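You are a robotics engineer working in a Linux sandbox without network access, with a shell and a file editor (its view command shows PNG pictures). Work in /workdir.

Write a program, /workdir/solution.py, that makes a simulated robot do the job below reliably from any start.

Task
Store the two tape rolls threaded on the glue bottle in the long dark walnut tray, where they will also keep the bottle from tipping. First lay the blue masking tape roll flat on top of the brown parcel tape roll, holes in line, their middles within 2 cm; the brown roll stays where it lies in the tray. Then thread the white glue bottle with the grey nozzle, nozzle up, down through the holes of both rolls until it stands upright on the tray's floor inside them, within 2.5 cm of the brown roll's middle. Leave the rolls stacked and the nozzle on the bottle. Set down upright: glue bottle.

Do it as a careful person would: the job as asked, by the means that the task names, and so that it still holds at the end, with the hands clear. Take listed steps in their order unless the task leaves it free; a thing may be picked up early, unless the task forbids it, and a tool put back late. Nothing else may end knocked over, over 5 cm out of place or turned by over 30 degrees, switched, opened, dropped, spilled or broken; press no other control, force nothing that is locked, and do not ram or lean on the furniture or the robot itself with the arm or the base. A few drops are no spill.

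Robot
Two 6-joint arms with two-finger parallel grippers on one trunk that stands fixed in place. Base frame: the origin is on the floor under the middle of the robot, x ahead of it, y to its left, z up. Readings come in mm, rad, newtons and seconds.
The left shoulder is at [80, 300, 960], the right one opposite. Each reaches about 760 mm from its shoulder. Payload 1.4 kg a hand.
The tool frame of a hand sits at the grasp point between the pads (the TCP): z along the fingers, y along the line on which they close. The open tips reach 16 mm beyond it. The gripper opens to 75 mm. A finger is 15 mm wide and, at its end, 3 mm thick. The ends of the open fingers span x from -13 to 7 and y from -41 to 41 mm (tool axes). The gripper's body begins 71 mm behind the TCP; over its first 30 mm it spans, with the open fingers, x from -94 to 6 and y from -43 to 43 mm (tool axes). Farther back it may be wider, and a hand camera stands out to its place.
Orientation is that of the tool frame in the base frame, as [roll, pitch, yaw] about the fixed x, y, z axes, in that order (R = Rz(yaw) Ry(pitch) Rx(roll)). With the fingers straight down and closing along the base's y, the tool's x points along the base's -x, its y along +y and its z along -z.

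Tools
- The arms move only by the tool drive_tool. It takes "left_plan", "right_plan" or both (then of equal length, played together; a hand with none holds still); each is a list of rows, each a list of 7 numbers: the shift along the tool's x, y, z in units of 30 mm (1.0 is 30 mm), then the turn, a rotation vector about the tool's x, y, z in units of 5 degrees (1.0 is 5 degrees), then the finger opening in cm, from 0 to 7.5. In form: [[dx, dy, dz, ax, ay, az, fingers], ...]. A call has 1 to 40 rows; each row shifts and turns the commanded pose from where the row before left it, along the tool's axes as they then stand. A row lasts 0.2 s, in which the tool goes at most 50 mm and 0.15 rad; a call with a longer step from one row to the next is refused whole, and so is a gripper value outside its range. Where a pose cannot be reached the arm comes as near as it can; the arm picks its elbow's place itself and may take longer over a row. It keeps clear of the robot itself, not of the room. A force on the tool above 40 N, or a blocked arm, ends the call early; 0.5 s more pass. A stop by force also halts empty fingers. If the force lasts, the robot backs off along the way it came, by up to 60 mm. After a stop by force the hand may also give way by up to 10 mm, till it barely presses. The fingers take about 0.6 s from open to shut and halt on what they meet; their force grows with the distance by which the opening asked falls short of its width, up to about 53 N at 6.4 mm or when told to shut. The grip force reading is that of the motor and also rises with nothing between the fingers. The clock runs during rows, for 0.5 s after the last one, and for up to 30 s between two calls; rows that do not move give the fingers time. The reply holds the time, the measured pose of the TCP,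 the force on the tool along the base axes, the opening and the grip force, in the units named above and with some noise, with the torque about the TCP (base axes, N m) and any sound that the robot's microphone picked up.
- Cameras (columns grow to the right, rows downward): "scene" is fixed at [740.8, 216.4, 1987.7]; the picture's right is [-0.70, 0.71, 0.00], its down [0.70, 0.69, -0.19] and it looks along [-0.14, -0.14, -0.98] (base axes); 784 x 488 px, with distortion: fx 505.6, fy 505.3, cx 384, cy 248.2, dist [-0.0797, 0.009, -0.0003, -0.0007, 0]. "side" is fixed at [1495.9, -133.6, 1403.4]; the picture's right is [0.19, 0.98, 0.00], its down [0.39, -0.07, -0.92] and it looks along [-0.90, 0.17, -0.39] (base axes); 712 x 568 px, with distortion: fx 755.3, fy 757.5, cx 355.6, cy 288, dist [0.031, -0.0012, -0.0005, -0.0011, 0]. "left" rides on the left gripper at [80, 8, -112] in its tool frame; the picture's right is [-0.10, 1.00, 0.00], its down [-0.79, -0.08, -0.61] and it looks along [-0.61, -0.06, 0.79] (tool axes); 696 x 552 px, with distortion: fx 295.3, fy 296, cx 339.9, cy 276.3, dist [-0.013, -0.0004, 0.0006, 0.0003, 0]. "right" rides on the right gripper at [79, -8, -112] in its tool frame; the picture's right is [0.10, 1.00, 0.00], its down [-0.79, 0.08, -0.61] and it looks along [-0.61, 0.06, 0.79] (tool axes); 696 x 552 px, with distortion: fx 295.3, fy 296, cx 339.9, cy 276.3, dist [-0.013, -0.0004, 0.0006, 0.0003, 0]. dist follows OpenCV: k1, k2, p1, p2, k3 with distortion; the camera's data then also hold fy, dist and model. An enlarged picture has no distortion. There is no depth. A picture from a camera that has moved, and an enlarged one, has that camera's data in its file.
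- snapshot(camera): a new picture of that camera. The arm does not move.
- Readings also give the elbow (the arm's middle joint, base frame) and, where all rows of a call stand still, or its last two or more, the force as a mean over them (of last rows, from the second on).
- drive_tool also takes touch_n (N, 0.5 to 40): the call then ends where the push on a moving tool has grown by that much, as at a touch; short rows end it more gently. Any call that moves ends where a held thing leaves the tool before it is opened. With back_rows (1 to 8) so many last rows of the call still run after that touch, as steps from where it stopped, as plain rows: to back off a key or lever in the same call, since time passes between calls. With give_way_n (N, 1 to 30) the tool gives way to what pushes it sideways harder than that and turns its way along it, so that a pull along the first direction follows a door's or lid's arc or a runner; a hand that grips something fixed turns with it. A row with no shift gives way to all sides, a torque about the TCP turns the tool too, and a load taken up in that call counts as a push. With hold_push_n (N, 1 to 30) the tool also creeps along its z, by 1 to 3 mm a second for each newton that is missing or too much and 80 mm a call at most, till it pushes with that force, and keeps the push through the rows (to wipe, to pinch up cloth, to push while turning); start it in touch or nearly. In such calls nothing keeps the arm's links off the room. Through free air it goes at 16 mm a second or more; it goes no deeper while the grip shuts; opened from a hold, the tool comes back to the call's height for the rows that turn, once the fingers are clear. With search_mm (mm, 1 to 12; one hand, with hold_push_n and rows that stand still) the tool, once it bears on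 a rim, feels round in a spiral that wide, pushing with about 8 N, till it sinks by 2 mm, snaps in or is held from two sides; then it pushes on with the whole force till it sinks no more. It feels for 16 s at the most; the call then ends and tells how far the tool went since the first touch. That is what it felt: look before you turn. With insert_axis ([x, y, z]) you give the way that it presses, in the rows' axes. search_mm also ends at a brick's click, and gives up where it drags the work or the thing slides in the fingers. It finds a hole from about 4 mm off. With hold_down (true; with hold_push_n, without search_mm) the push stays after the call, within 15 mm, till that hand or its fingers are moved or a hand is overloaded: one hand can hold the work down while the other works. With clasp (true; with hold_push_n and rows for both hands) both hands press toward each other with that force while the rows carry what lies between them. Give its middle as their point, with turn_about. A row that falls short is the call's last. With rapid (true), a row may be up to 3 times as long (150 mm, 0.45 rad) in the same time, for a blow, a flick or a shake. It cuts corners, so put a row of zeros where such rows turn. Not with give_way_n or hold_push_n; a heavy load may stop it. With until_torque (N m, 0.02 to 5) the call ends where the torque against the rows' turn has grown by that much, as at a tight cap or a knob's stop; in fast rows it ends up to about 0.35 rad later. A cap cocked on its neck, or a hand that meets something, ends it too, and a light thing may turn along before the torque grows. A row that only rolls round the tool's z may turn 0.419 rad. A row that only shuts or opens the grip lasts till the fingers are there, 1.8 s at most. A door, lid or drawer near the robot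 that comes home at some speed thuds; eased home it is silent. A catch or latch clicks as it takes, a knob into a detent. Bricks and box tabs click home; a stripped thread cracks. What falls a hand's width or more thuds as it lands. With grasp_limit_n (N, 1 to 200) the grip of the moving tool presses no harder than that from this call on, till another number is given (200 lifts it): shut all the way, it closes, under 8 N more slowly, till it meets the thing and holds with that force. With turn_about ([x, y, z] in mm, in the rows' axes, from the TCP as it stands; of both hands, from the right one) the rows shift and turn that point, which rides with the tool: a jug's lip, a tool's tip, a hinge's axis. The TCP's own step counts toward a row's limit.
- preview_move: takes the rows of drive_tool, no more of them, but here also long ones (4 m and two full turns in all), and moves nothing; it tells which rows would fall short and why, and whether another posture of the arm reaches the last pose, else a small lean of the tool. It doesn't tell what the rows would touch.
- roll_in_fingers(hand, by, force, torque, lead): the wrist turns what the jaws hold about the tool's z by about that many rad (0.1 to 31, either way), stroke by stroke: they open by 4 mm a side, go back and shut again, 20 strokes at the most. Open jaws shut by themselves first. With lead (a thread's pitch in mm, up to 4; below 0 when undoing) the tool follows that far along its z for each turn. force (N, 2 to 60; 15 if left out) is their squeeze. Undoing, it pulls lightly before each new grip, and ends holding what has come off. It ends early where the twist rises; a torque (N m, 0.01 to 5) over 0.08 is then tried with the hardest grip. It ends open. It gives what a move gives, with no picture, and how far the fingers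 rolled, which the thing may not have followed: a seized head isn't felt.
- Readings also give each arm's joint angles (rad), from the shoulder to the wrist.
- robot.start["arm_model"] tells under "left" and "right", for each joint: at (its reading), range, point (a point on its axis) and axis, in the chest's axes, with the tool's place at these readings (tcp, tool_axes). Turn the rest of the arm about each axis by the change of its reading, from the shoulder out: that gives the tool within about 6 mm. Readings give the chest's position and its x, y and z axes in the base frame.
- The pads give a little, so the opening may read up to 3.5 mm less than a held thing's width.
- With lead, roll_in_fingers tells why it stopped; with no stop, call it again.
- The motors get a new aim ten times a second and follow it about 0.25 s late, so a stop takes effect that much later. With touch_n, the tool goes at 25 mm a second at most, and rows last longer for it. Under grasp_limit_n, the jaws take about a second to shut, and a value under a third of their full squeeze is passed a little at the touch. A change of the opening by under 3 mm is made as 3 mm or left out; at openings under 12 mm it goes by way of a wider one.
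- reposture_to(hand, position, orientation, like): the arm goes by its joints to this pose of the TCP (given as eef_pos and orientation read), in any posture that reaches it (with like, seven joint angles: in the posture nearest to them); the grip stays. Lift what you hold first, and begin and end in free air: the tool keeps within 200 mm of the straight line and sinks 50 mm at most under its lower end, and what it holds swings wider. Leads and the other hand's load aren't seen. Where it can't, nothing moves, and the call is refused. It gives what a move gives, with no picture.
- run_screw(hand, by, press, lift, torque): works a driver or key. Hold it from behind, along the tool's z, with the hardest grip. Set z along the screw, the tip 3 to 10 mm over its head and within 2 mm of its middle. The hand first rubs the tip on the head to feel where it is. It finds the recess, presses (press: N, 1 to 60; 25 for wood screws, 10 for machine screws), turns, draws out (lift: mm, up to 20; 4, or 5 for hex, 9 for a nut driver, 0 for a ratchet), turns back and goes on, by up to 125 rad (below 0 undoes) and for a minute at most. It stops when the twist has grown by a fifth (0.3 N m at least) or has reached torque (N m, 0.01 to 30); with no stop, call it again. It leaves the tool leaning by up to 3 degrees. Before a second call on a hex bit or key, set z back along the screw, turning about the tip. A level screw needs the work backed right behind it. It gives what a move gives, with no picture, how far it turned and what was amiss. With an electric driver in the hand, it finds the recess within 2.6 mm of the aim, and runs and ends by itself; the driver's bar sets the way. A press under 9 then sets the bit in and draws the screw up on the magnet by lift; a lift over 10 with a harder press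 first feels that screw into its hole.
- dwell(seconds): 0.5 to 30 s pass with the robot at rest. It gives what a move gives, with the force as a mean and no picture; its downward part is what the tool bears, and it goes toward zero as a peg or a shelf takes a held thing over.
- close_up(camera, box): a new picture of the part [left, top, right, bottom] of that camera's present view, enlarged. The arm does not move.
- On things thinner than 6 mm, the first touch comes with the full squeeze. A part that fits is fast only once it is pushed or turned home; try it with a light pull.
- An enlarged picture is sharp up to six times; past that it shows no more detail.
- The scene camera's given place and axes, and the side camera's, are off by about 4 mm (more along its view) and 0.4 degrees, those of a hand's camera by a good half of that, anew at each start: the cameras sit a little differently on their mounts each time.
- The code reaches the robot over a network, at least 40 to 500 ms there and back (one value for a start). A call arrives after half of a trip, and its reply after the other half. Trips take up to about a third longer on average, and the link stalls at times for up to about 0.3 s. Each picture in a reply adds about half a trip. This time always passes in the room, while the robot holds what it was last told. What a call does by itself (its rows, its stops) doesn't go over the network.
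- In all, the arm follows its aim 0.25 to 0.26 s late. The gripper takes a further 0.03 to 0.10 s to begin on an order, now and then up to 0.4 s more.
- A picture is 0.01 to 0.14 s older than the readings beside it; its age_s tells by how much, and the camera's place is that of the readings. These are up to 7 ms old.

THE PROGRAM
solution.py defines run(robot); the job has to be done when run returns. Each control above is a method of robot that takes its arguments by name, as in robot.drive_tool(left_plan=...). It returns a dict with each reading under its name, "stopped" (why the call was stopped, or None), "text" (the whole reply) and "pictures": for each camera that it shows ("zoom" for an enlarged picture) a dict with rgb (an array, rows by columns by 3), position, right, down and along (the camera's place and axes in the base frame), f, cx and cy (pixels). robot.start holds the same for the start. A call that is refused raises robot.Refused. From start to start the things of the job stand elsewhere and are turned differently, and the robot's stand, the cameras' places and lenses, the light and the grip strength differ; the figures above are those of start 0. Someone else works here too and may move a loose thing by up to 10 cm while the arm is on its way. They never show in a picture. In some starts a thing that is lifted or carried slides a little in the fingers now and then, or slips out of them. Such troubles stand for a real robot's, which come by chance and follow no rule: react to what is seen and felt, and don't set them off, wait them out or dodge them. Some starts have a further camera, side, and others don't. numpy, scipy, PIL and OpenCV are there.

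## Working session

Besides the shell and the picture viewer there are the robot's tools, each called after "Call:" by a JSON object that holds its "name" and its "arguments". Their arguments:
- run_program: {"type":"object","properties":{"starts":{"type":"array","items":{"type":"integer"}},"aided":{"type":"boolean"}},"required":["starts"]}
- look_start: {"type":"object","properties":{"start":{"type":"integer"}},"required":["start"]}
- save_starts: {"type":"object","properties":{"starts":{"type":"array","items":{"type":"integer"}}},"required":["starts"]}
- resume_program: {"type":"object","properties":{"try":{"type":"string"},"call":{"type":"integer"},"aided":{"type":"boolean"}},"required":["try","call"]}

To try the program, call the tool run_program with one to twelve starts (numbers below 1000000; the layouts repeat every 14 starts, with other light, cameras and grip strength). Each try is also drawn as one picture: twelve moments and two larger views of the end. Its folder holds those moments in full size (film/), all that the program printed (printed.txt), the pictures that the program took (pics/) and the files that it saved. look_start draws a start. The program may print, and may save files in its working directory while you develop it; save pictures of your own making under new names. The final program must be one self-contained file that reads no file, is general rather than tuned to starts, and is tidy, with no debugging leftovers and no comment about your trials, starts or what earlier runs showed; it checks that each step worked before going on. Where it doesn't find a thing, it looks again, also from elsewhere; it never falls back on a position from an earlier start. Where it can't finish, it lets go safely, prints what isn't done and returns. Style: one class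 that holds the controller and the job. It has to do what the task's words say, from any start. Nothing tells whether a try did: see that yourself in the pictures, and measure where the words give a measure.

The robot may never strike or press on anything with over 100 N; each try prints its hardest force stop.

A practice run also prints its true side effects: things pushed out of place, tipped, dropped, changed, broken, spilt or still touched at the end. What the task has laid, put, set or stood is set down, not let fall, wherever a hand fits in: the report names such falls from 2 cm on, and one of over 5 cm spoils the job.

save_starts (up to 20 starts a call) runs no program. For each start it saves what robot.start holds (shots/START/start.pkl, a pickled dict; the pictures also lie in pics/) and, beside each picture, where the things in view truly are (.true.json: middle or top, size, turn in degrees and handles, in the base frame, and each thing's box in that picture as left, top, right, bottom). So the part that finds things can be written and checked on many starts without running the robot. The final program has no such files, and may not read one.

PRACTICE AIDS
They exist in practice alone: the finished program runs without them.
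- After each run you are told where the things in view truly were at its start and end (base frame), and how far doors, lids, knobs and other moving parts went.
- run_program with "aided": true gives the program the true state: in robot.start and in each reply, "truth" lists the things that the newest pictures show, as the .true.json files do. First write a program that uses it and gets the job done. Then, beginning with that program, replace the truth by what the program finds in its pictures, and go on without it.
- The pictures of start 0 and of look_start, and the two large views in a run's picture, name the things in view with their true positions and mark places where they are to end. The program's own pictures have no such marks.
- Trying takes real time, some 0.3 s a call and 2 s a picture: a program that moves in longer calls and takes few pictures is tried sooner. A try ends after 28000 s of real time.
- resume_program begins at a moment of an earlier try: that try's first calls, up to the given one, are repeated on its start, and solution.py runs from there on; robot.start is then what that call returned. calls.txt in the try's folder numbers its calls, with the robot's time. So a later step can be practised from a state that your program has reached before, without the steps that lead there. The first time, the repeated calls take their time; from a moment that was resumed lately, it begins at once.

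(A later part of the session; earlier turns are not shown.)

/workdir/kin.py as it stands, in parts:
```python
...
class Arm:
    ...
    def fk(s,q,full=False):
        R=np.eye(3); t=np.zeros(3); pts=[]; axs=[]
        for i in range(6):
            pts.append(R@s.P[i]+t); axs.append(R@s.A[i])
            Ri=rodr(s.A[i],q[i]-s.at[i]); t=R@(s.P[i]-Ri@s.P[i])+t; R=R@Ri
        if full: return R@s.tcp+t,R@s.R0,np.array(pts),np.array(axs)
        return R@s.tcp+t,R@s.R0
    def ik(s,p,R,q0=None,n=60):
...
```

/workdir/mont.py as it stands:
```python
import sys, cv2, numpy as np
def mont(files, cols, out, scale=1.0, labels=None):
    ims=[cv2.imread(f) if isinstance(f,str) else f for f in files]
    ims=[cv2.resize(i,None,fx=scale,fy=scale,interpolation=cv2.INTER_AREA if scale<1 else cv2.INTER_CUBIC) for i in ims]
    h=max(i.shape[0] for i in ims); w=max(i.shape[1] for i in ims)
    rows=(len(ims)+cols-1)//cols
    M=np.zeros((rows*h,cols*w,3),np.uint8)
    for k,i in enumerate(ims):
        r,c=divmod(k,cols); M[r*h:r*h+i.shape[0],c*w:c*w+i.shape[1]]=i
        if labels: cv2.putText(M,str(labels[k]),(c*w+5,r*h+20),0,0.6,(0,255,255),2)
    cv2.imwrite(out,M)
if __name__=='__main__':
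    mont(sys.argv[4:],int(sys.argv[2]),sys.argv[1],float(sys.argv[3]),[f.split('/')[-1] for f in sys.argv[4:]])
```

View /workdir/view/a.png

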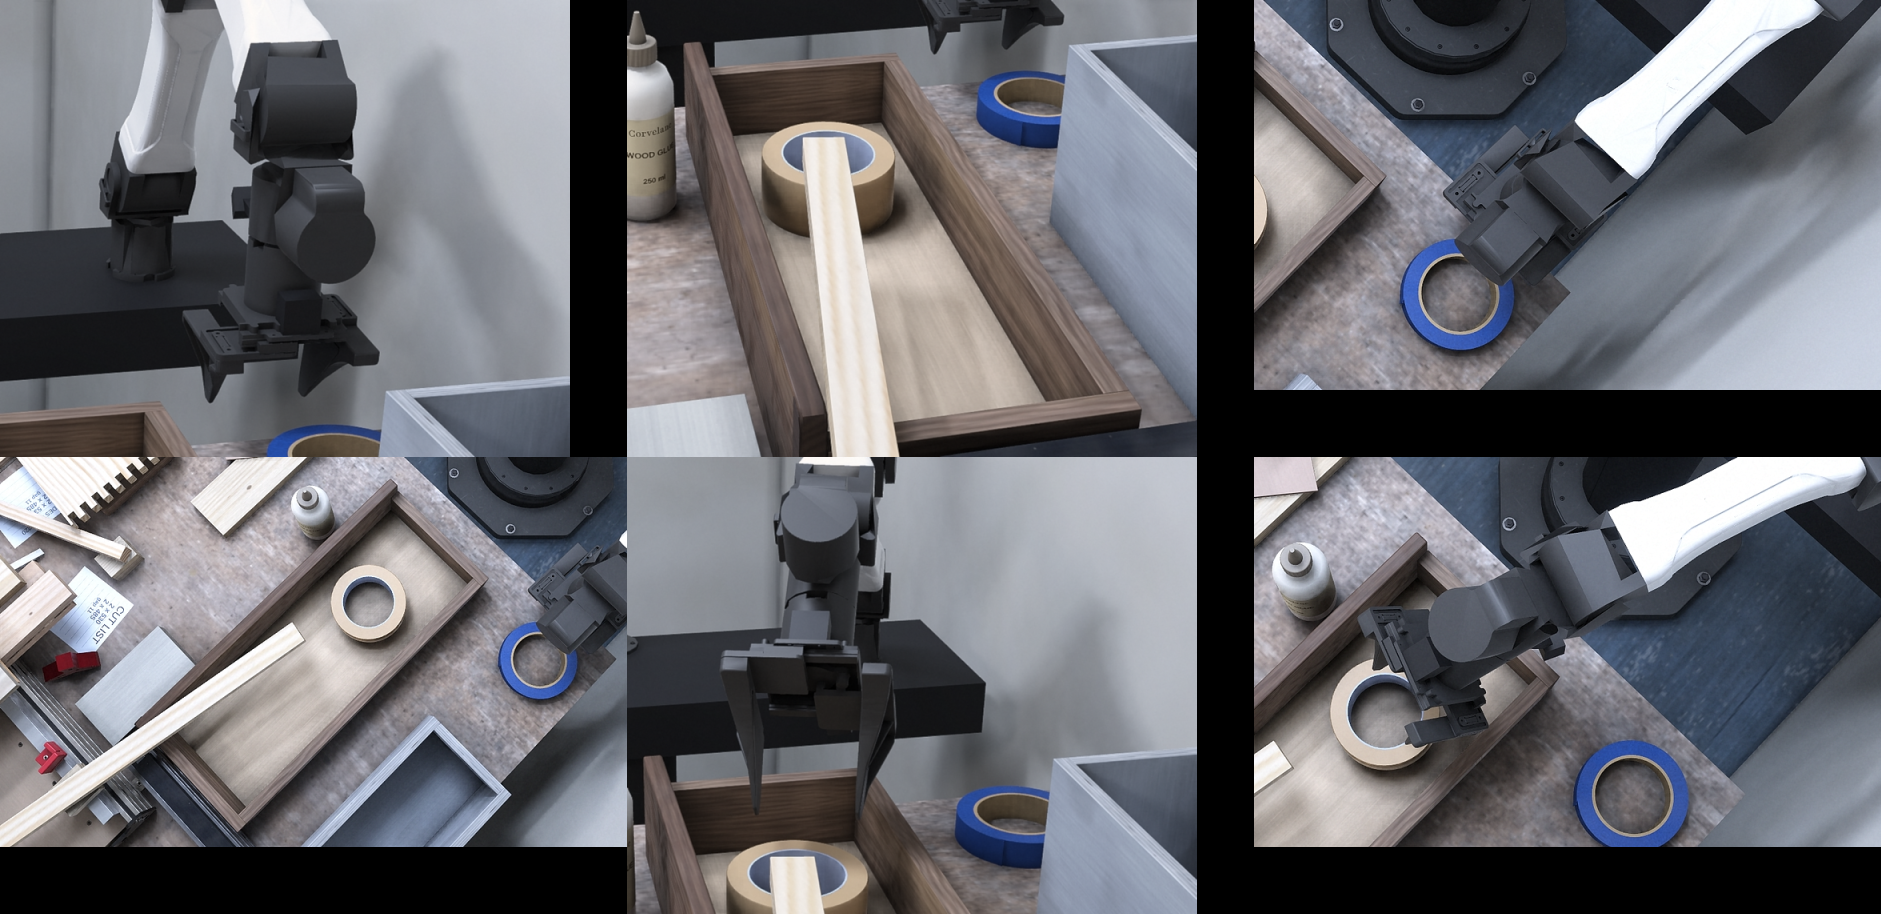

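```bash
cd /workdir; cat > cam.py <<'E'
import numpy as np, json, cv2, pickle
def load(path):
    c=json.load(open(path.replace('.png','.json'))); c={k:(np.array(v) if isinstance(v,list) else v) for k,v in c.items()}
    c['rgb']=cv2.imread(path)[:,:,::-1].copy(); return c
def K(c): return np.array([[c['f'],0,c['cx']],[0,c.get('fy',c['f']),c['cy']],[0,0,1.]])
def axes(c): return np.array([c['right'],c['down'],c['along']])
def proj(c,P):
    q=(np.atleast_2d(P)-c['position'])@axes(c).T
    return cv2.projectPoints(q.reshape(-1,1,3).astype(float),np.zeros(3),np.zeros(3),K(c),np.array(c.get('dist',[0]*5),float))[0].reshape(-1,2)
def ray(c,uv):
    n=cv2.undistortPoints(np.array(uv,float).reshape(-1,1,2),K(c),np.array(c.get('dist',[0]*5),float)).reshape(-1,2)
    d=np.c_[n,np.ones(len(n))]@axes(c); return d/np.linalg.norm(d,axis=1)[:,None]
def tri(obs):
    A=np.zeros((3,3));b=np.zeros(3)
    for c,uv in obs:
        d=ray(c,uv)[0]; M=np.eye(3)-np.outer(d,d); A+=M;b+=M@c['position']
    P=np.linalg.solve(A,b); return P.round(1),[np.linalg.norm(proj(c,P)[0]-uv).round(1) for c,uv in obs]
def onz(c,uv,z):
    d=ray(c,uv); return c['position']+d*((z-c['position'][2])/d[:,2])[:,None]
E
cat > g1.py <<'E'
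from cam import *
d='runs/002_start0/pics/'
s=load(d+'002_zoom.png'); t=load(d+'004_zoom.png'); print({k:v for k,v in s.items() if k!='rgb'},s['rgb'].shape,t['rgb'].shape)
S=lambda x,y:(s,np.array([x-627,y])/0.8); T=lambda x,y:(t,np.array([x,y-457])/0.8)
print('near-left top outer',tri([S(896,55),T(488,580)]))
print('far-left top outer',tri([S(1141,409),T(243,828)]))
print('tall near outer',tri([S(685,43),T(391,480)]))
print('tall near inner',tri([S(700,43),T(398,486)]))
print('strip end a',tri([S(803,138),T(292,623)]),tri([S(844,137),T(304,640)]))
print('grey box near right top',tri([S(1069,46),T(432,715)]))
print('near-left inner',tri([S(884,63),T(474,579)]))
print('nozzle',tri([S(638,10),T(306,494)]))
t3=load(d+'003_zoom.png')
print('table corner',onz(t3,np.array([1570-1254,290])/0.8,860),onz(t3,np.array([1480-1254,388])/0.8,860),onz(t3,np.array([1254-1254,20])/0.8,860))
E
python3 g1.py
```

```text
{'position': array([1495.9, -133.6, 1403.4]), 'right': array([0.19  , 0.9818, 0.    ]), 'down': array([ 0.3868, -0.0749, -0.9191]), 'along': array([-0.9024,  0.1747, -0.394 ]), 'f': 1507.3, 'cx': 168.1, 'cy': 15.8, 'age_s': 0.023} (571, 712, 3) (488, 784, 3)
near-left top outer (array([518.9, 184.9, 923. ]), [np.float64(1.9), np.float64(1.2)])
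far-left top outer (array([1002.2,  183.9,  922.8]), [np.float64(1.5), np.float64(0.6)])
tall near outer (array([517.6, -13.8, 952.2]), [np.float64(0.6), np.float64(0.3)])
tall near inner (array([ 5.167e+02, -3.000e-01,  9.507e+02]), [np.float64(0.2), np.float64(0.1)])
strip end a (array([761.1,  39.5, 982.7]), [np.float64(1.3), np.float64(0.6)]) (array([765.7,  68. , 983.1]), [np.float64(0.6), np.float64(0.3)])
grey box near right top (array([ 716. ,  257.9, 1015.4]), [np.float64(0.4), np.float64(0.2)])
near-left inner (array([532. , 169.5, 922.3]), [np.float64(1.9), np.float64(1.2)])
nozzle (array([ 628.3,  -62.7, 1034.4]), [np.float64(1.8), np.float64(1.0)])
table corner [[456.37041073 402.04376384 860.        ]] [[596.29652126 402.74451355 860.        ]] [[479.68006965 -39.15285312 860.        ]]
```

```bash
cd /workdir; cat > solution.py <<'E'
import numpy as np, pickle
from scipy.spatial.transform import Rotation as Rot
np.set_printoptions(precision=1,suppress=True,linewidth=200)
def toolR(psi,th): return Rot.from_euler('ZY',[psi,180-th],degrees=True).as_matrix()
def pose(r,h): return np.array(r[h+'_eef_pos']),Rot.from_euler('xyz',r[h+'_orientation']).as_matrix()
def rows(p0,R0,p1,R1,g,step=30,ang=0.1):
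    w=Rot.from_matrix(R0.T@R1).as_rotvec(); n=int(max(1,np.ceil(max(np.linalg.norm(p1-p0)/step,np.linalg.norm(w)/ang))))
    out=[];R=R0
    for i in range(n):
        out.append([*(R.T@(p1-p0)/n/30),*(np.degrees(w)/n/5),g]); R=R@Rot.from_rotvec(w/n).as_matrix()
    return [[float(v) for v in r] for r in out]
def run(robot):
    log=[]
    r=robot.start
    h='right'
    st={'p':pose(r,h)[0],'R':pose(r,h)[1]}
    def go(p1,R1=None,step=30,**kw):
        R1=st['R'] if R1 is None else R1
        p1=np.array(p1,float)
        r=robot.drive_tool(right_plan=rows(st['p'],st['R'],p1,R1,7.5,step),**kw)
        st['p'],st['R']=p1,R1
        pm,Rm=pose(r,h)
        print(p1,'err',pm-p1,np.degrees(Rot.from_matrix(Rm@R1.T).as_rotvec()),r['stopped'],r[h+'_wrist_force'],r['t'])
        log.append((p1,R1,r)); return r
    p=st['p'].copy()
    for dz in (0,0,5,10,20,40,80,150,100,150,148,146,144,140,130,135,140,150): go(p+[0,0,dz])
    go([560,-200,1060],toolR(10,60))
    go([660,-130,1060],toolR(10,90))
    for d in ([0,0,-30],[0,0,0],[0,0,-5],[0,0,-10],[0,0,-15],[5,0,-15],[10,0,-15],[5,0,-15],[0,0,-15],[0,5,-15],[0,10,-15],[0,5,-15],[0,0,-15]): go(np.array([660,-130,1060])+d)
    r=go([660,-130,1010])
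    robot.close_up(camera='side',box=[60,180,400,480])
    r=go([660,-130,900],step=10,touch_n=8)
    print(r['text'])
    robot.close_up(camera='side',box=[60,180,400,480])
    robot.snapshot(camera='right')
    st['p'],st['R']=pose(r,h)
    go(st['p'])
    go(st['p']+[0,0,50])
    go(st['p']+[0,0,50])
    go([480,-100,1100],toolR(80,90))
    robot.close_up(camera='side',box=[60,120,400,420])
    robot.snapshot(camera='left')
    pickle.dump(log,open('log.pkl','wb'))
E
```

```text
(no output)
```

Call:
{"name": "run_program", "arguments": {"starts": [7], "aided": true}}

```text
start 7: the program ran to its end; ended at 42 s after 44 calls; force stops 0; side effects: none; picture: runs/003_start7/film.png
truly, at the start (base frame, mm): masking tape middle [548.0, 234.0, 872.0], turned 3.0 degrees; parcel tape roll middle [658.0, 32.0, 890.0], turned 0.0 degrees; glue bottle middle [805.0, -238.0, 934.0], turned -79.0 degrees; walnut tray middle [758.0, 32.0, 909.0], turned 0.0 degrees; fibreboard offcut middle [561.0, -300.0, 884.0], turned 66.0 degrees; thin lath middle [564.0, -422.0, 866.0], turned 5.0 degrees; short plank middle [602.0, -238.0, 871.0], turned 0.0 degrees; stained rail middle [652.0, -378.0, 871.0], turned 0.0 degrees; spruce slat middle [602.0, -470.0, 865.0], turned 13.0 degrees; inner runner rail middle [645.0, -420.0, 892.0], slid to 0.0 (shut 0.0, open 140.0); drawer runner middle [646.0, -420.0, 891.0], turned -21.0 degrees; tapered strip middle [608.0, -530.0, 869.0], turned 6.0 degrees; squat block middle [735.0, -450.0, 873.0], turned 90.0 degrees; glue nozzle cap middle [805.0, -238.0, 1016.0], turned -79.0 degrees; pine block middle [810.0, -473.0, 883.0], turned 0.0 degrees
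truly, at the end (base frame, mm): masking tape middle [548.0, 234.0, 872.0], turned 3.0 degrees; parcel tape roll middle [658.0, 32.0, 890.0], turned 0.0 degrees; glue bottle middle [805.0, -238.0, 934.0], turned -79.0 degrees; walnut tray middle [758.0, 32.0, 909.0], turned 0.0 degrees; short plank middle [602.0, -238.0, 871.0], turned 0.0 degrees; fibreboard offcut middle [561.0, -300.0, 884.0], turned 66.0 degrees; glue nozzle cap middle [805.0, -238.0, 1016.0], turned -79.0 degrees; stained rail middle [652.0, -378.0, 871.0], turned 0.0 degrees; thin lath middle [564.0, -422.0, 866.0], turned 5.0 degrees; inner runner rail middle [645.0, -420.0, 892.0], slid to 0.0 (shut 0.0, open 140.0); drawer runner middle [646.0, -420.0, 891.0], turned -21.0 degrees
truly, parts that move: inner runner rail slides from 0 (shut) to 140 (open) mm: 0 at the start, 0 to 0 on the way, 0 at the end
, -0.1, -1.0] 23.1
[ 660. -130. 1050.] err [ -0.3  -0.5 -24.6] [0.3 0.5 0.3] None [0.7, -0.6, 0.3] 23.9
[ 660. -130. 1045.] err [ -0.2  -0.4 -17.7] [ 0.6 -0.1  0.3] None [2.0, 0.8, 1.3] 24.7
[ 665. -130. 1045.] err [ -3.1  -0.5 -19.2] [ 0.5 -0.1  0.3] None [-4.8, -2.3, 0.4] 25.5
[ 670. -130. 1045.] err [ -2.9  -0.2 -17.2] [ 0.6 -0.5  0.3] None [-5.8, -1.8, 0.1] 26.3
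[ 665. -130. 1045.] err [ -0.1   0.2 -22.1] [0.5 0.1 0.3] None [4.1, 1.1, 2.0] 27.2
[ 660. -130. 1045.] err [  0.7  -0.1 -31.2] [0.2 1.  0.3] None [7.5, 2.1, -1.7] 28.0
[ 660. -125. 1045.] err [ -0.3  -0.9 -32. ] [0.2 1.1 0.4] None [-0.3, -1.2, -1.2] 28.8
[ 660. -120. 1045.] err [ -1.9  -1.1 -31.9] [0.2 1.1 0.3] None [-1.6, -0.7, -2.5] 29.6
[ 660. -125. 1045.] err [ -1.3   1.2 -31.6] [0.2 1.  0.3] None [-0.3, 0.0, -1.9] 30.4
[ 660. -130. 1045.] err [ -0.1   2.2 -31.5] [0.1 0.9 0.3] None [4.4, 2.3, 0.4] 31.4
[ 660. -130. 1010.] err [ -1.2   1.4 -13.2] [ 0.6 -0.8  0.2] None [0.7, 0.9, 2.4] 32.4
[ 660. -130.  900.] err [ 0.8  2.8 70.7] [ 1.1 -2.4  0.2] stopped in row 5 (right hand): the force on the tool changed by as much as was asked; the commanded pose now lies on the row's line, as far along as the tool got [0.4, 0.5, 1.2] 35.1
t: 35.1
left_eef_pos: [395.7, 301.4, 887.5]
left_orientation: [-3.135, -0.004, -3.14]
left_wrist_force: [0.8, 1.0, -0.3]
left_ft_torque: [0.01, 0.0, -0.03]
left_finger_gap: 75.0
left_finger_force: 0.0
left_joint angles: [-0.007, 0.463, 0.0, 1.623, 1.058, 1.566, -0.005]
left_elbow: [198.0, 300.9, 1196.0]
right_eef_pos: [660.8, -127.2, 970.7]
right_orientation: [0.272, 1.525, 0.45]
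right_wrist_force: [0.4, 0.5, 1.2]
right_ft_torque: [-0.08, 0.38, -0.07]
right_finger_gap: 75.0
right_finger_force: 0.0
right_joint angles: [0.316, 0.693, 0.0, 1.801, -0.967, 1.709, 0.007]
right_elbow: [239.0, -240.8, 1162.8]
right joints allow a turn about the tool's z of: [1.92, -1.92]
chest position: [-0.1, -0.0, 959.9]
chest axes: [[1.0, 0.0, 0.0001], [0.0, 1.0, 0.0], [-0.0001, 0.0, 1.0]]
stopped in row 5 (right hand): the force on the tool changed by as much as was asked; the commanded pose now lies on the row's line, as far along as the tool got
[ 660.8 -127.2  970.7] err [0.  0.  0.1] [0. 0. 0.] None [-0.4, -0.3, 0.2] 36.3
[ 660.8 -127.2 1020.7] err [ -0.5   0.6 -12.6] [-0.4  1.2  0.1] None [0.7, -0.3, -3.5] 37.3
[ 660.8 -127.2 1070.7] err [  0.9  -1.2 -12.5] [-0.4  1.2 -0.1] None [-0.6, 0.2, -0.8] 38.3
[ 480. -100. 1100.] err [ 1.8  1.2 -7.3] [-0.3  1.5 -0.1] None [2.8, 1.4, -1.8] 41.5
```

```bash
cd /workdir; head -26 runs/003_start7/printed.txt; python3 -c "
from mont import *
import glob
f=sorted(glob.glob('runs/003_start7/pics/0*.png'))[4:]; print(f)
mont(f,3,'view/a.png',0.8)"
```

```text
[ 397.6 -297.6  884.5] err [0.  0.2 0. ] [ 0.  -0.   0.1] None [0.0, 0.1, 0.7] 0.8
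[ 397.6 -297.6  884.5] err [0.  0.2 0. ] [ 0.  -0.   0.1] None [0.9, 0.1, 0.0] 1.6
[ 397.6 -297.6  889.5] err [-2.2  0.2 -3.8] [-0.   0.5  0.1] None [-1.1, -0.3, -0.1] 2.5
[ 397.6 -297.6  894.5] err [-2.6  0.  -4.8] [-0.   0.7  0. ] None [-1.9, -0.2, -3.2] 3.3
[ 397.6 -297.6  904.5] err [-2.   0.2 -6.3] [-0.   0.9  0.1] None [-0.4, -0.2, -2.2] 4.1
[ 397.6 -297.6  924.5] err [-1.8  0.2 -5.2] [-0.   0.7  0.1] None [-0.4, -0.2, -2.8] 4.9
[ 397.6 -297.6  964.5] err [-1.6  1.2 -6.1] [-0.   1.   0.2] None [-1.2, -0.1, -3.2] 5.9
[ 397.6 -297.6 1034.5] err [ -0.9   0.1 -23.7] [-0.1 -0.5 -0. ] None [-1.7, 0.7, -1.7] 7.2
[ 397.6 -297.6  984.5] err [  0.7   0.5 -27.8] [-0.   0.4  0.1] None [0.6, 0.1, 0.0] 8.2
[ 397.6 -297.6 1034.5] err [ -1.5   0.1 -22.9] [ 0.  -0.6  0. ] None [-7.2, 0.8, -2.5] 9.2
[ 397.6 -297.6 1032.5] err [ -1.1   0.  -20.9] [ 0.  -0.7 -0. ] None [-2.8, 0.4, -1.0] 10.0
[ 397.6 -297.6 1030.5] err [ -1.3   0.1 -21.7] [ 0.  -0.6  0. ] None [1.3, 0.1, 0.9] 10.8
[ 397.6 -297.6 1028.5] err [ -1.2  -0.1 -21. ] [ 0.  -0.6  0. ] None [3.1, 0.4, 2.3] 11.7
[ 397.6 -297.6 1024.5] err [ -0.6   0.2 -21.9] [ 0.  -0.5  0.1] None [5.4, 0.4, 3.1] 12.5
[ 397.6 -297.6 1014.5] err [ -0.8   0.  -25. ] [-0.   0.1  0. ] None [3.5, 0.0, 1.8] 13.3
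[ 397.6 -297.6 1019.5] err [ -1.5   0.7 -27. ] [-0.   0.2  0.1] None [-4.1, 0.5, -2.6] 14.1
[ 397.6 -297.6 1024.5] err [ -1.4   0.3 -25.4] [ 0.  -0.1  0.1] None [-3.6, -0.3, -2.4] 14.9
[ 397.6 -297.6 1034.5] err [ -1.5   0.  -23.8] [ 0.  -0.6  0. ] None [-4.5, 0.1, -2.0] 15.8
[ 560. -200. 1060.] err [ -0.2  -1.3 -23.6] [ 0.2  0.  -0.2] None [6.5, 1.2, 2.1] 18.8
[ 660. -130. 1060.] err [ -4.6  -2.  -22. ] [0.4 0.5 0.3] None [-7.8, -3.5, -0.3] 20.6
[ 660. -130. 1030.] err [ -0.4  -1.6 -13.4] [ 0.7 -0.6  0.3] None [4.6, 1.9, 1.9] 21.4
[ 660. -130. 1060.] err [ -1.1  -1.3 -39.3] [-0.   1.7  0.3] None [0.5, -0.5, -3.6] 22.2
[ 660. -130. 1055.] err [ -1.   -0.9 -32.3] [0.1 1.3 0.3] None [1.4, -0.1, -1.0] 23.1
[ 660. -130. 1050.] err [ -0.3  -0.5 -24.6] [0.3 0.5 0.3] None [0.7, -0.6, 0.3] 23.9
[ 660. -130. 1045.] err [ -0.2  -0.4 -17.7] [ 0.6 -0.1  0.3] None [2.0, 0.8, 1.3] 24.7
[ 665. -130. 1045.] err [ -3.1  -0.5 -19.2] [ 0.5 -0.1  0.3] None [-4.8, -2.3, 0.4] 25.5
['runs/003_start7/pics/040_zoom.png', 'runs/003_start7/pics/043_zoom.png', 'runs/003_start7/pics/044_right.png', 'runs/003_start7/pics/050_zoom.png', 'runs/003_start7/pics/051_left.png']
```

View /workdir/view/a.png

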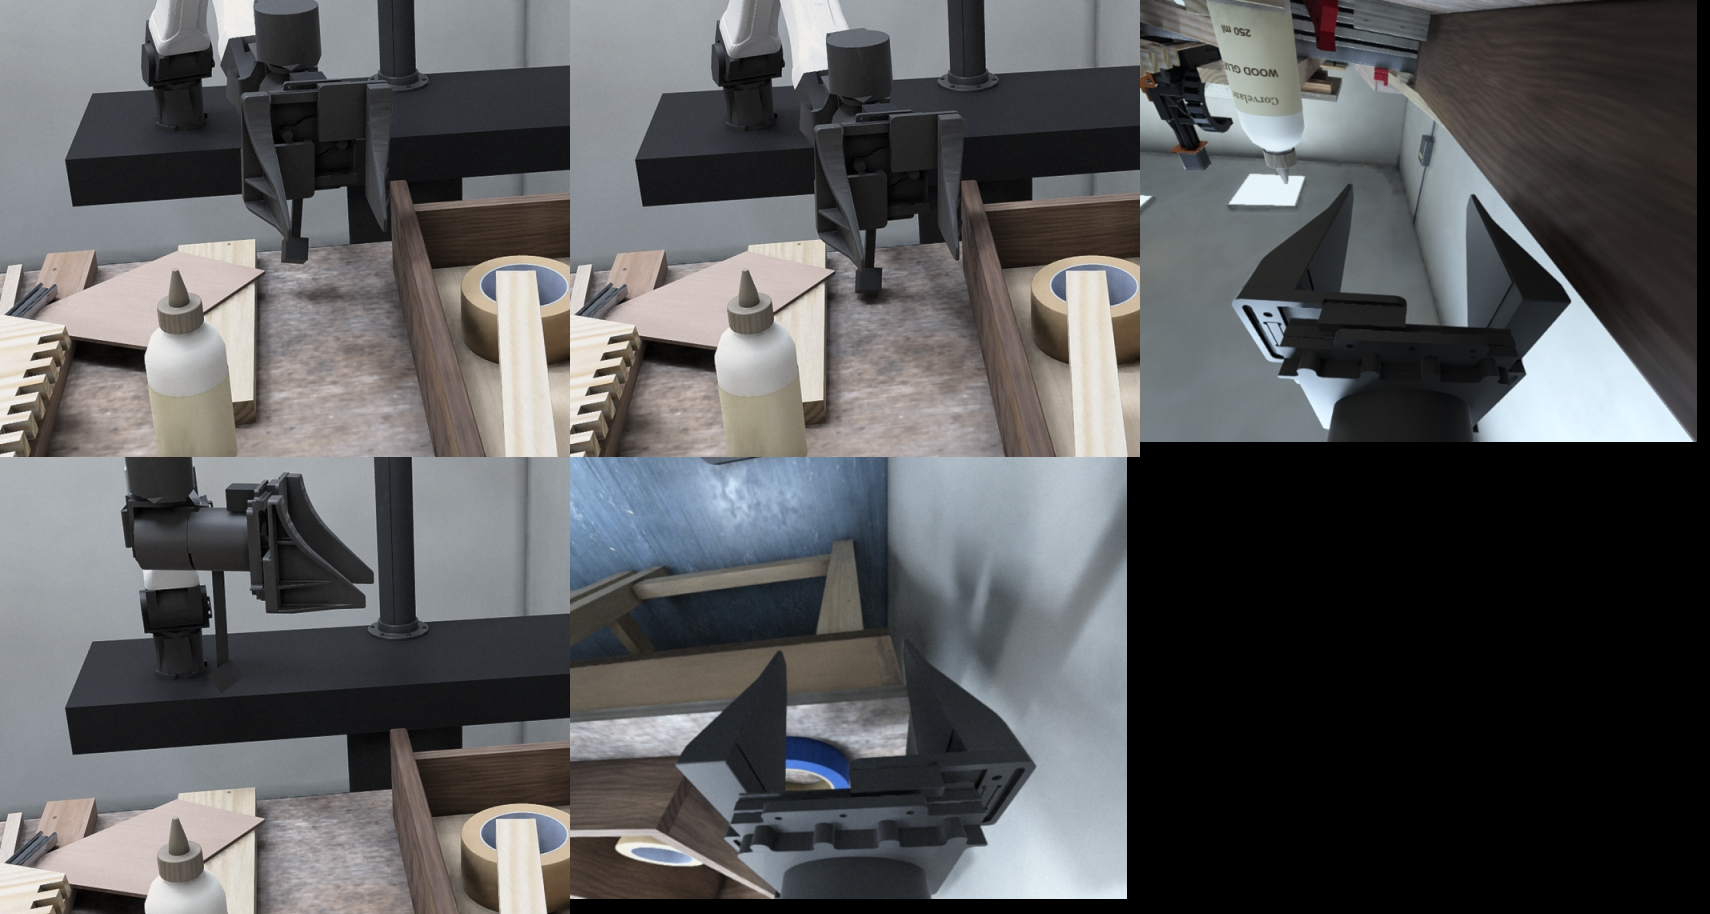

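```bash
cd /workdir; cat > k3.py <<'E'
from kin import *
np.set_printoptions(precision=3,suppress=True,linewidth=200)
log=pickle.load(open('runs/003_start7/log.pkl','rb'))
A=Arm(pickle.load(open('shots/7/start.pkl','rb')),'right')
idx=[0,1,3,4,5,6]
for k,(p,R,r) in enumerate(log):
    q=np.array(r['right_joint angles'])[idx]
    pf,Rf=A.fk(q)
    pp=p-[0,0,18.5*(k>=7 and k<35)]
    qc,e=A.ik(pp,R,q)
    print(p,q,(pf-r['right_eef_pos']).round(1),'dq',(q-qc)*1000//1,round(e,1))
print(log[7][2]['text'])
L=Arm(S,'left')
l=pickle.load(open('runs/002_start0/log.pkl','rb'))
R=toolR(-20,55)
print(L.ik(np.array([640,90,982])+89*R[:,2],R))
E
python3 k3.py
```

```text
[ 397.6 -297.6  884.5] [ 0.005  0.468  1.628  1.044  1.566 -0.005] [-0.1 -0.3 -0.3] dq [ 0. -1.  1. -2.  0. -2.] 0.0
[ 397.6 -297.6  884.5] [ 0.005  0.468  1.628  1.044  1.566 -0.005] [-0.1 -0.3 -0.3] dq [ 0. -1.  1. -2.  0. -2.] 0.0
[ 397.6 -297.6  889.5] [ 0.005  0.466  1.627  1.056  1.566 -0.005] [-0.3 -0.3 -0.1] dq [ 0.  2. 13. -8.  0. -2.] 0.0
[ 397.6 -297.6  894.5] [ 0.005  0.466  1.611  1.077  1.566 -0.005] [ 0.  -0.1  0. ] dq [ 0.  7. 10. -5.  0. -2.] 0.0
[ 397.6 -297.6  904.5] [ 0.005  0.463  1.581  1.112  1.566 -0.005] [ 0.3 -0.3  0. ] dq [ 0. 13.  8. -7.  0. -2.] 0.0
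[ 397.6 -297.6  924.5] [ 0.005  0.445  1.522  1.187  1.566 -0.005] [ 0.  -0.3 -0. ] dq [ 0.  9. 10. -6.  0. -2.] 0.0
[ 397.6 -297.6  964.5] [ 0.009  0.436  1.381  1.34   1.566 -0.003] [ 0.   0.1 -0.3] dq [ 4.  9. 14. -8.  0.  0.] 0.0
[ 397.6 -297.6 1034.5] [ 0.005  0.436  1.166  1.529  1.566 -0.005] [ 0.1 -0.2  0. ] dq [  0. -20.  48.  -7.   0.  -2.] 10.0
[ 397.6 -297.6  984.5] [ 0.005  0.435  1.388  1.325  1.566 -0.003] [-0.4 -0.5 -0.4] dq [  0.   8.  27. -29.   0.   0.] 0.0
[ 397.6 -297.6 1034.5] [ 0.005  0.431  1.169  1.529  1.566 -0.005] [-0.1 -0.2  0.2] dq [  0. -25.  51.  -7.   0.  -2.] 10.0
[ 397.6 -297.6 1032.5] [ 0.005  0.431  1.169  1.527  1.566 -0.005] [-0.1 -0.1  0.1] dq [  0. -23.  40.  -9.   0.  -2.] 7.0
[ 397.6 -297.6 1030.5] [ 0.005  0.431  1.18   1.518  1.566 -0.005] [ 0.2 -0.2  0.3] dq [  0. -21.  39. -18.   0.  -2.] 4.1
[ 397.6 -297.6 1028.5] [ 0.005  0.431  1.187  1.513  1.566 -0.005] [-0.   0.  -0.1] dq [  0. -19.  35. -23.   0.  -2.] 1.2
[ 397.6 -297.6 1024.5] [ 0.005  0.431  1.208  1.496  1.566 -0.003] [-0.6 -0.2 -0.2] dq [  0. -15.  34. -26.   0.   0.] 0.0
[ 397.6 -297.6 1014.5] [ 0.005  0.431  1.26   1.449  1.566 -0.005] [ 0.3 -0.1  0.1] dq [  0.  -7.  35. -29.   0.  -2.] 0.0
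[ 397.6 -297.6 1019.5] [ 0.007  0.431  1.248  1.464  1.566 -0.003] [-0.1 -0.   0.2] dq [  2. -11.  48. -36.   0.   0.] 0.0
[ 397.6 -297.6 1024.5] [ 0.005  0.431  1.222  1.485  1.566 -0.003] [ 0.1 -0.3 -0.1] dq [  0. -15.  48. -37.   0.   0.] 0.0
[ 397.6 -297.6 1034.5] [ 0.005  0.431  1.173  1.525  1.566 -0.005] [ 0.1 -0.1  0.1] dq [  0. -25.  55. -11.   0.  -2.] 10.0
[ 560. -200. 1060.] [0.201 0.199 1.707 0.188 1.595 0.017] [ 0.  -0.1  0.2] dq [ -4.  -1.  20. -21.  -2.   1.] 0.0
[ 660. -130. 1060.] [ 0.309  0.518  1.726 -0.667  1.7    0.009] [ 0.1  0.1 -0. ] dq [ -4. -14.  30. -11. -10.   8.] 0.0
[ 660. -130. 1030.] [ 0.307  0.574  1.751 -0.764  1.698  0.009] [-0.   0.  -0.7] dq [ -6.  -9.   4.  -6. -11.   9.] 0.0
[ 660. -130. 1060.] [ 0.309  0.552  1.723 -0.674  1.698  0.009] [-0.5  0.7 -0.1] dq [ -4.  20.  27. -18. -12.   8.] 0.0
[ 660. -130. 1055.] [ 0.309  0.553  1.723 -0.684  1.7    0.009] [ 0.   0.1 -0.3] dq [ -4.  13.  17. -11. -10.   8.] 0.0
[ 660. -130. 1050.] [ 0.309  0.553  1.723 -0.698  1.7    0.009] [-0.  -0.1  0.4] dq [ -4.   5.   8.  -7. -10.   8.] 0.0
[ 660. -130. 1045.] [ 0.309  0.555  1.726 -0.714  1.7    0.009] [ 0.2 -0.1 -0.3] dq [ -4.  -1.   3.  -7. -10.   8.] 0.0
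[ 665. -130. 1045.] [ 0.307  0.564  1.717 -0.714  1.698  0.009] [ 0.3 -0.2 -0.1] dq [ -3.  -9.  20. -17.  -8.   8.] 0.0
[ 670. -130. 1045.] [ 0.305  0.579  1.691 -0.71   1.698  0.009] [ 0.1 -0.3 -0.1] dq [ -2. -10.  21. -23.  -5.   8.] 0.0
[ 665. -130. 1045.] [ 0.307  0.578  1.703 -0.71   1.698  0.009] [ 0.1 -0.  -0.1] dq [ -3.   5.   6. -13.  -8.   8.] 0.0
[ 660. -130. 1045.] [ 0.309  0.576  1.73  -0.717  1.7    0.009] [ 0.  -0.1 -0.6] dq [ -4.  20.   7. -10. -10.   8.] 0.0
[ 660. -125. 1045.] [ 0.318  0.578  1.728 -0.717  1.709  0.009] [ 0.2 -0.3 -0.1] dq [ -6.  16.  13. -13. -11.   8.] 0.0
[ 660. -120. 1045.] [ 0.33   0.578  1.728 -0.717  1.719  0.009] [-0.1  0.5 -0.2] dq [ -4.  11.  22. -16. -11.   8.] 0.0
[ 660. -125. 1045.] [ 0.325  0.578  1.728 -0.717  1.716  0.009] [ 0.1  0.7 -0.5] dq [  1.  16.  13. -13.  -4.   8.] 0.0
[ 660. -130. 1045.] [ 0.316  0.576  1.731 -0.723  1.709  0.005] [0.  0.2 0.6] dq [  3.  20.   8. -16.  -1.   4.] 0.0
[ 660. -130. 1010.] [ 0.314  0.616  1.778 -0.838  1.709  0.007] [ 0.2 -0.6 -0.7] dq [  1.  -7.   6. -15.  -1.   6.] 0.0
[ 660. -130.  900.] [ 0.316  0.693  1.801 -0.967  1.709  0.007] [ 0.  -0.1 -0.4] dq [   3. -212.   -5.  172.   -1.    6.] 0.0
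[ 660.8 -127.2  970.7] [ 0.316  0.693  1.801 -0.969  1.709  0.007] [ 0.1 -0.   0. ] dq [-1.  0. -1. -2. -1.  0.] 0.0
[ 660.8 -127.2 1020.7] [ 0.318  0.6    1.756 -0.81   1.709  0.007] [-0.   0.5  0.9] dq [ 1. 15.  6. -3. -1.  0.] 0.0
[ 660.8 -127.2 1070.7] [ 0.314  0.52   1.667 -0.641  1.707  0.007] [0.2 0.5 0.1] dq [-3. 15.  7. -4. -3.  0.] 0.0
[ 480. -100. 1100.] [ 0.094  0.232  1.885 -0.513  0.272 -0.009] [-0.1 -0.6  0.3] dq [ 1. 12. -3. 23.  5. -9.] 0.0
t: 7.2
left_eef_pos: [395.7, 301.4, 887.4]
left_orientation: [-3.135, -0.004, -3.14]
left_wrist_force: [-0.4, -0.3, 0.5]
left_ft_torque: [-0.01, 0.03, 0.03]
left_finger_gap: 75.0
left_finger_force: 0.0
left_joint angles: [-0.007, 0.463, 0.0, 1.623, 1.058, 1.564, -0.005]
left_elbow: [198.0, 300.9, 1196.0]
right_eef_pos: [396.7, -297.5, 1010.8]
right_orientation: [3.137, 0.009, -3.133]
right_wrist_force: [-1.7, 0.7, -1.7]
right_ft_torque: [-0.01, -0.04, 0.02]
right_finger_gap: 75.0
right_finger_force: 0.1
right_joint angles: [0.005, 0.436, 0.0, 1.166, 1.529, 1.566, -0.005]
right_elbow: [192.0, -299.0, 1199.2]
right hand out of reach, approached as far as the arm can: row 3 (row 3: joint 4 at its end (1 is at the shoulder); short by 24.0 mm and 0.0 rad)
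right joints allow a turn about the tool's z of: [2.094, -2.094]
chest position: [0.0, -0.0, 959.9]
chest axes: [[1.0, 0.0, 0.0], [0.0, 1.0, 0.0], [0.0, 0.0, 1.0]]
(array([ 0.347,  1.289,  0.24 ,  0.646,  1.569, -0.001]), np.float64(1.7126563962904353))
```

```bash
cd /workdir; cat > g2.py <<'E'
from cam import *
from kin import *
log=pickle.load(open('runs/003_start7/log.pkl','rb'))
r=log[-1][2]; p=np.array(r['right_eef_pos']); R=Rot.from_euler('xyz',r['right_orientation']).as_matrix()
c=load('runs/003_start7/pics/050_zoom.png')
def ortho(c,o,ex,ey,xr,yr,s):
    X,Y=np.meshgrid(np.arange(xr[0],xr[1],1/s),np.arange(yr[0],yr[1],1/s))
    uv=proj(c,o+X.reshape(-1,1)*ex+Y.reshape(-1,1)*ey).reshape(*X.shape,2).astype(np.float32)
    im=cv2.remap(c['rgb'][:,:,::-1],uv[...,0],uv[...,1],cv2.INTER_CUBIC)
    return im
def grid(im,xr,yr,s,st=20):
    for x in range(xr[0],xr[1],st):
        cv2.line(im,((x-xr[0])*s,0),((x-xr[0])*s,im.shape[0]),(0,160,160),1); cv2.putText(im,str(x),((x-xr[0])*s+1,12),0,.4,(0,0,255))
    for y in range(yr[0],yr[1],st):
        cv2.line(im,(0,(y-yr[0])*s),(im.shape[1],(y-yr[0])*s),(0,160,160),1); cv2.putText(im,str(y),(1,(y-yr[0])*s-1),0,.4,(0,0,255))
    return im
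a=ortho(c,p,R[:,2],R[:,0],(-220,40),(-120,120),3); a=(255*(a/255.)**0.5).astype(np.uint8); grid(a,(-220,40),(-120,120),3)
c=load('runs/003_start7/pics/043_zoom.png'); b0=np.array([805,-238,860.]); d=b0-c['position']; e=np.cross(d,[0,0,1.]); e/=np.linalg.norm(e)
b=grid(ortho(c,b0,e,np.array([0,0,-1.]),(-60,60),(-200,-20),4),(-60,60),(-200,-20),4)
c=load('runs/003_start7/pics/044_right.png')
b2=cv2.resize(c['rgb'][:260,60:260,::-1],None,fx=2.7,fy=2.7,interpolation=cv2.INTER_CUBIC)
b2=cv2.copyMakeBorder(b2,0,720-b2.shape[0],0,0,0)
cv2.imwrite('view/a.png',np.hstack([a,b,b2]))
E
python3 g2.py
```

```text
(no output)
```

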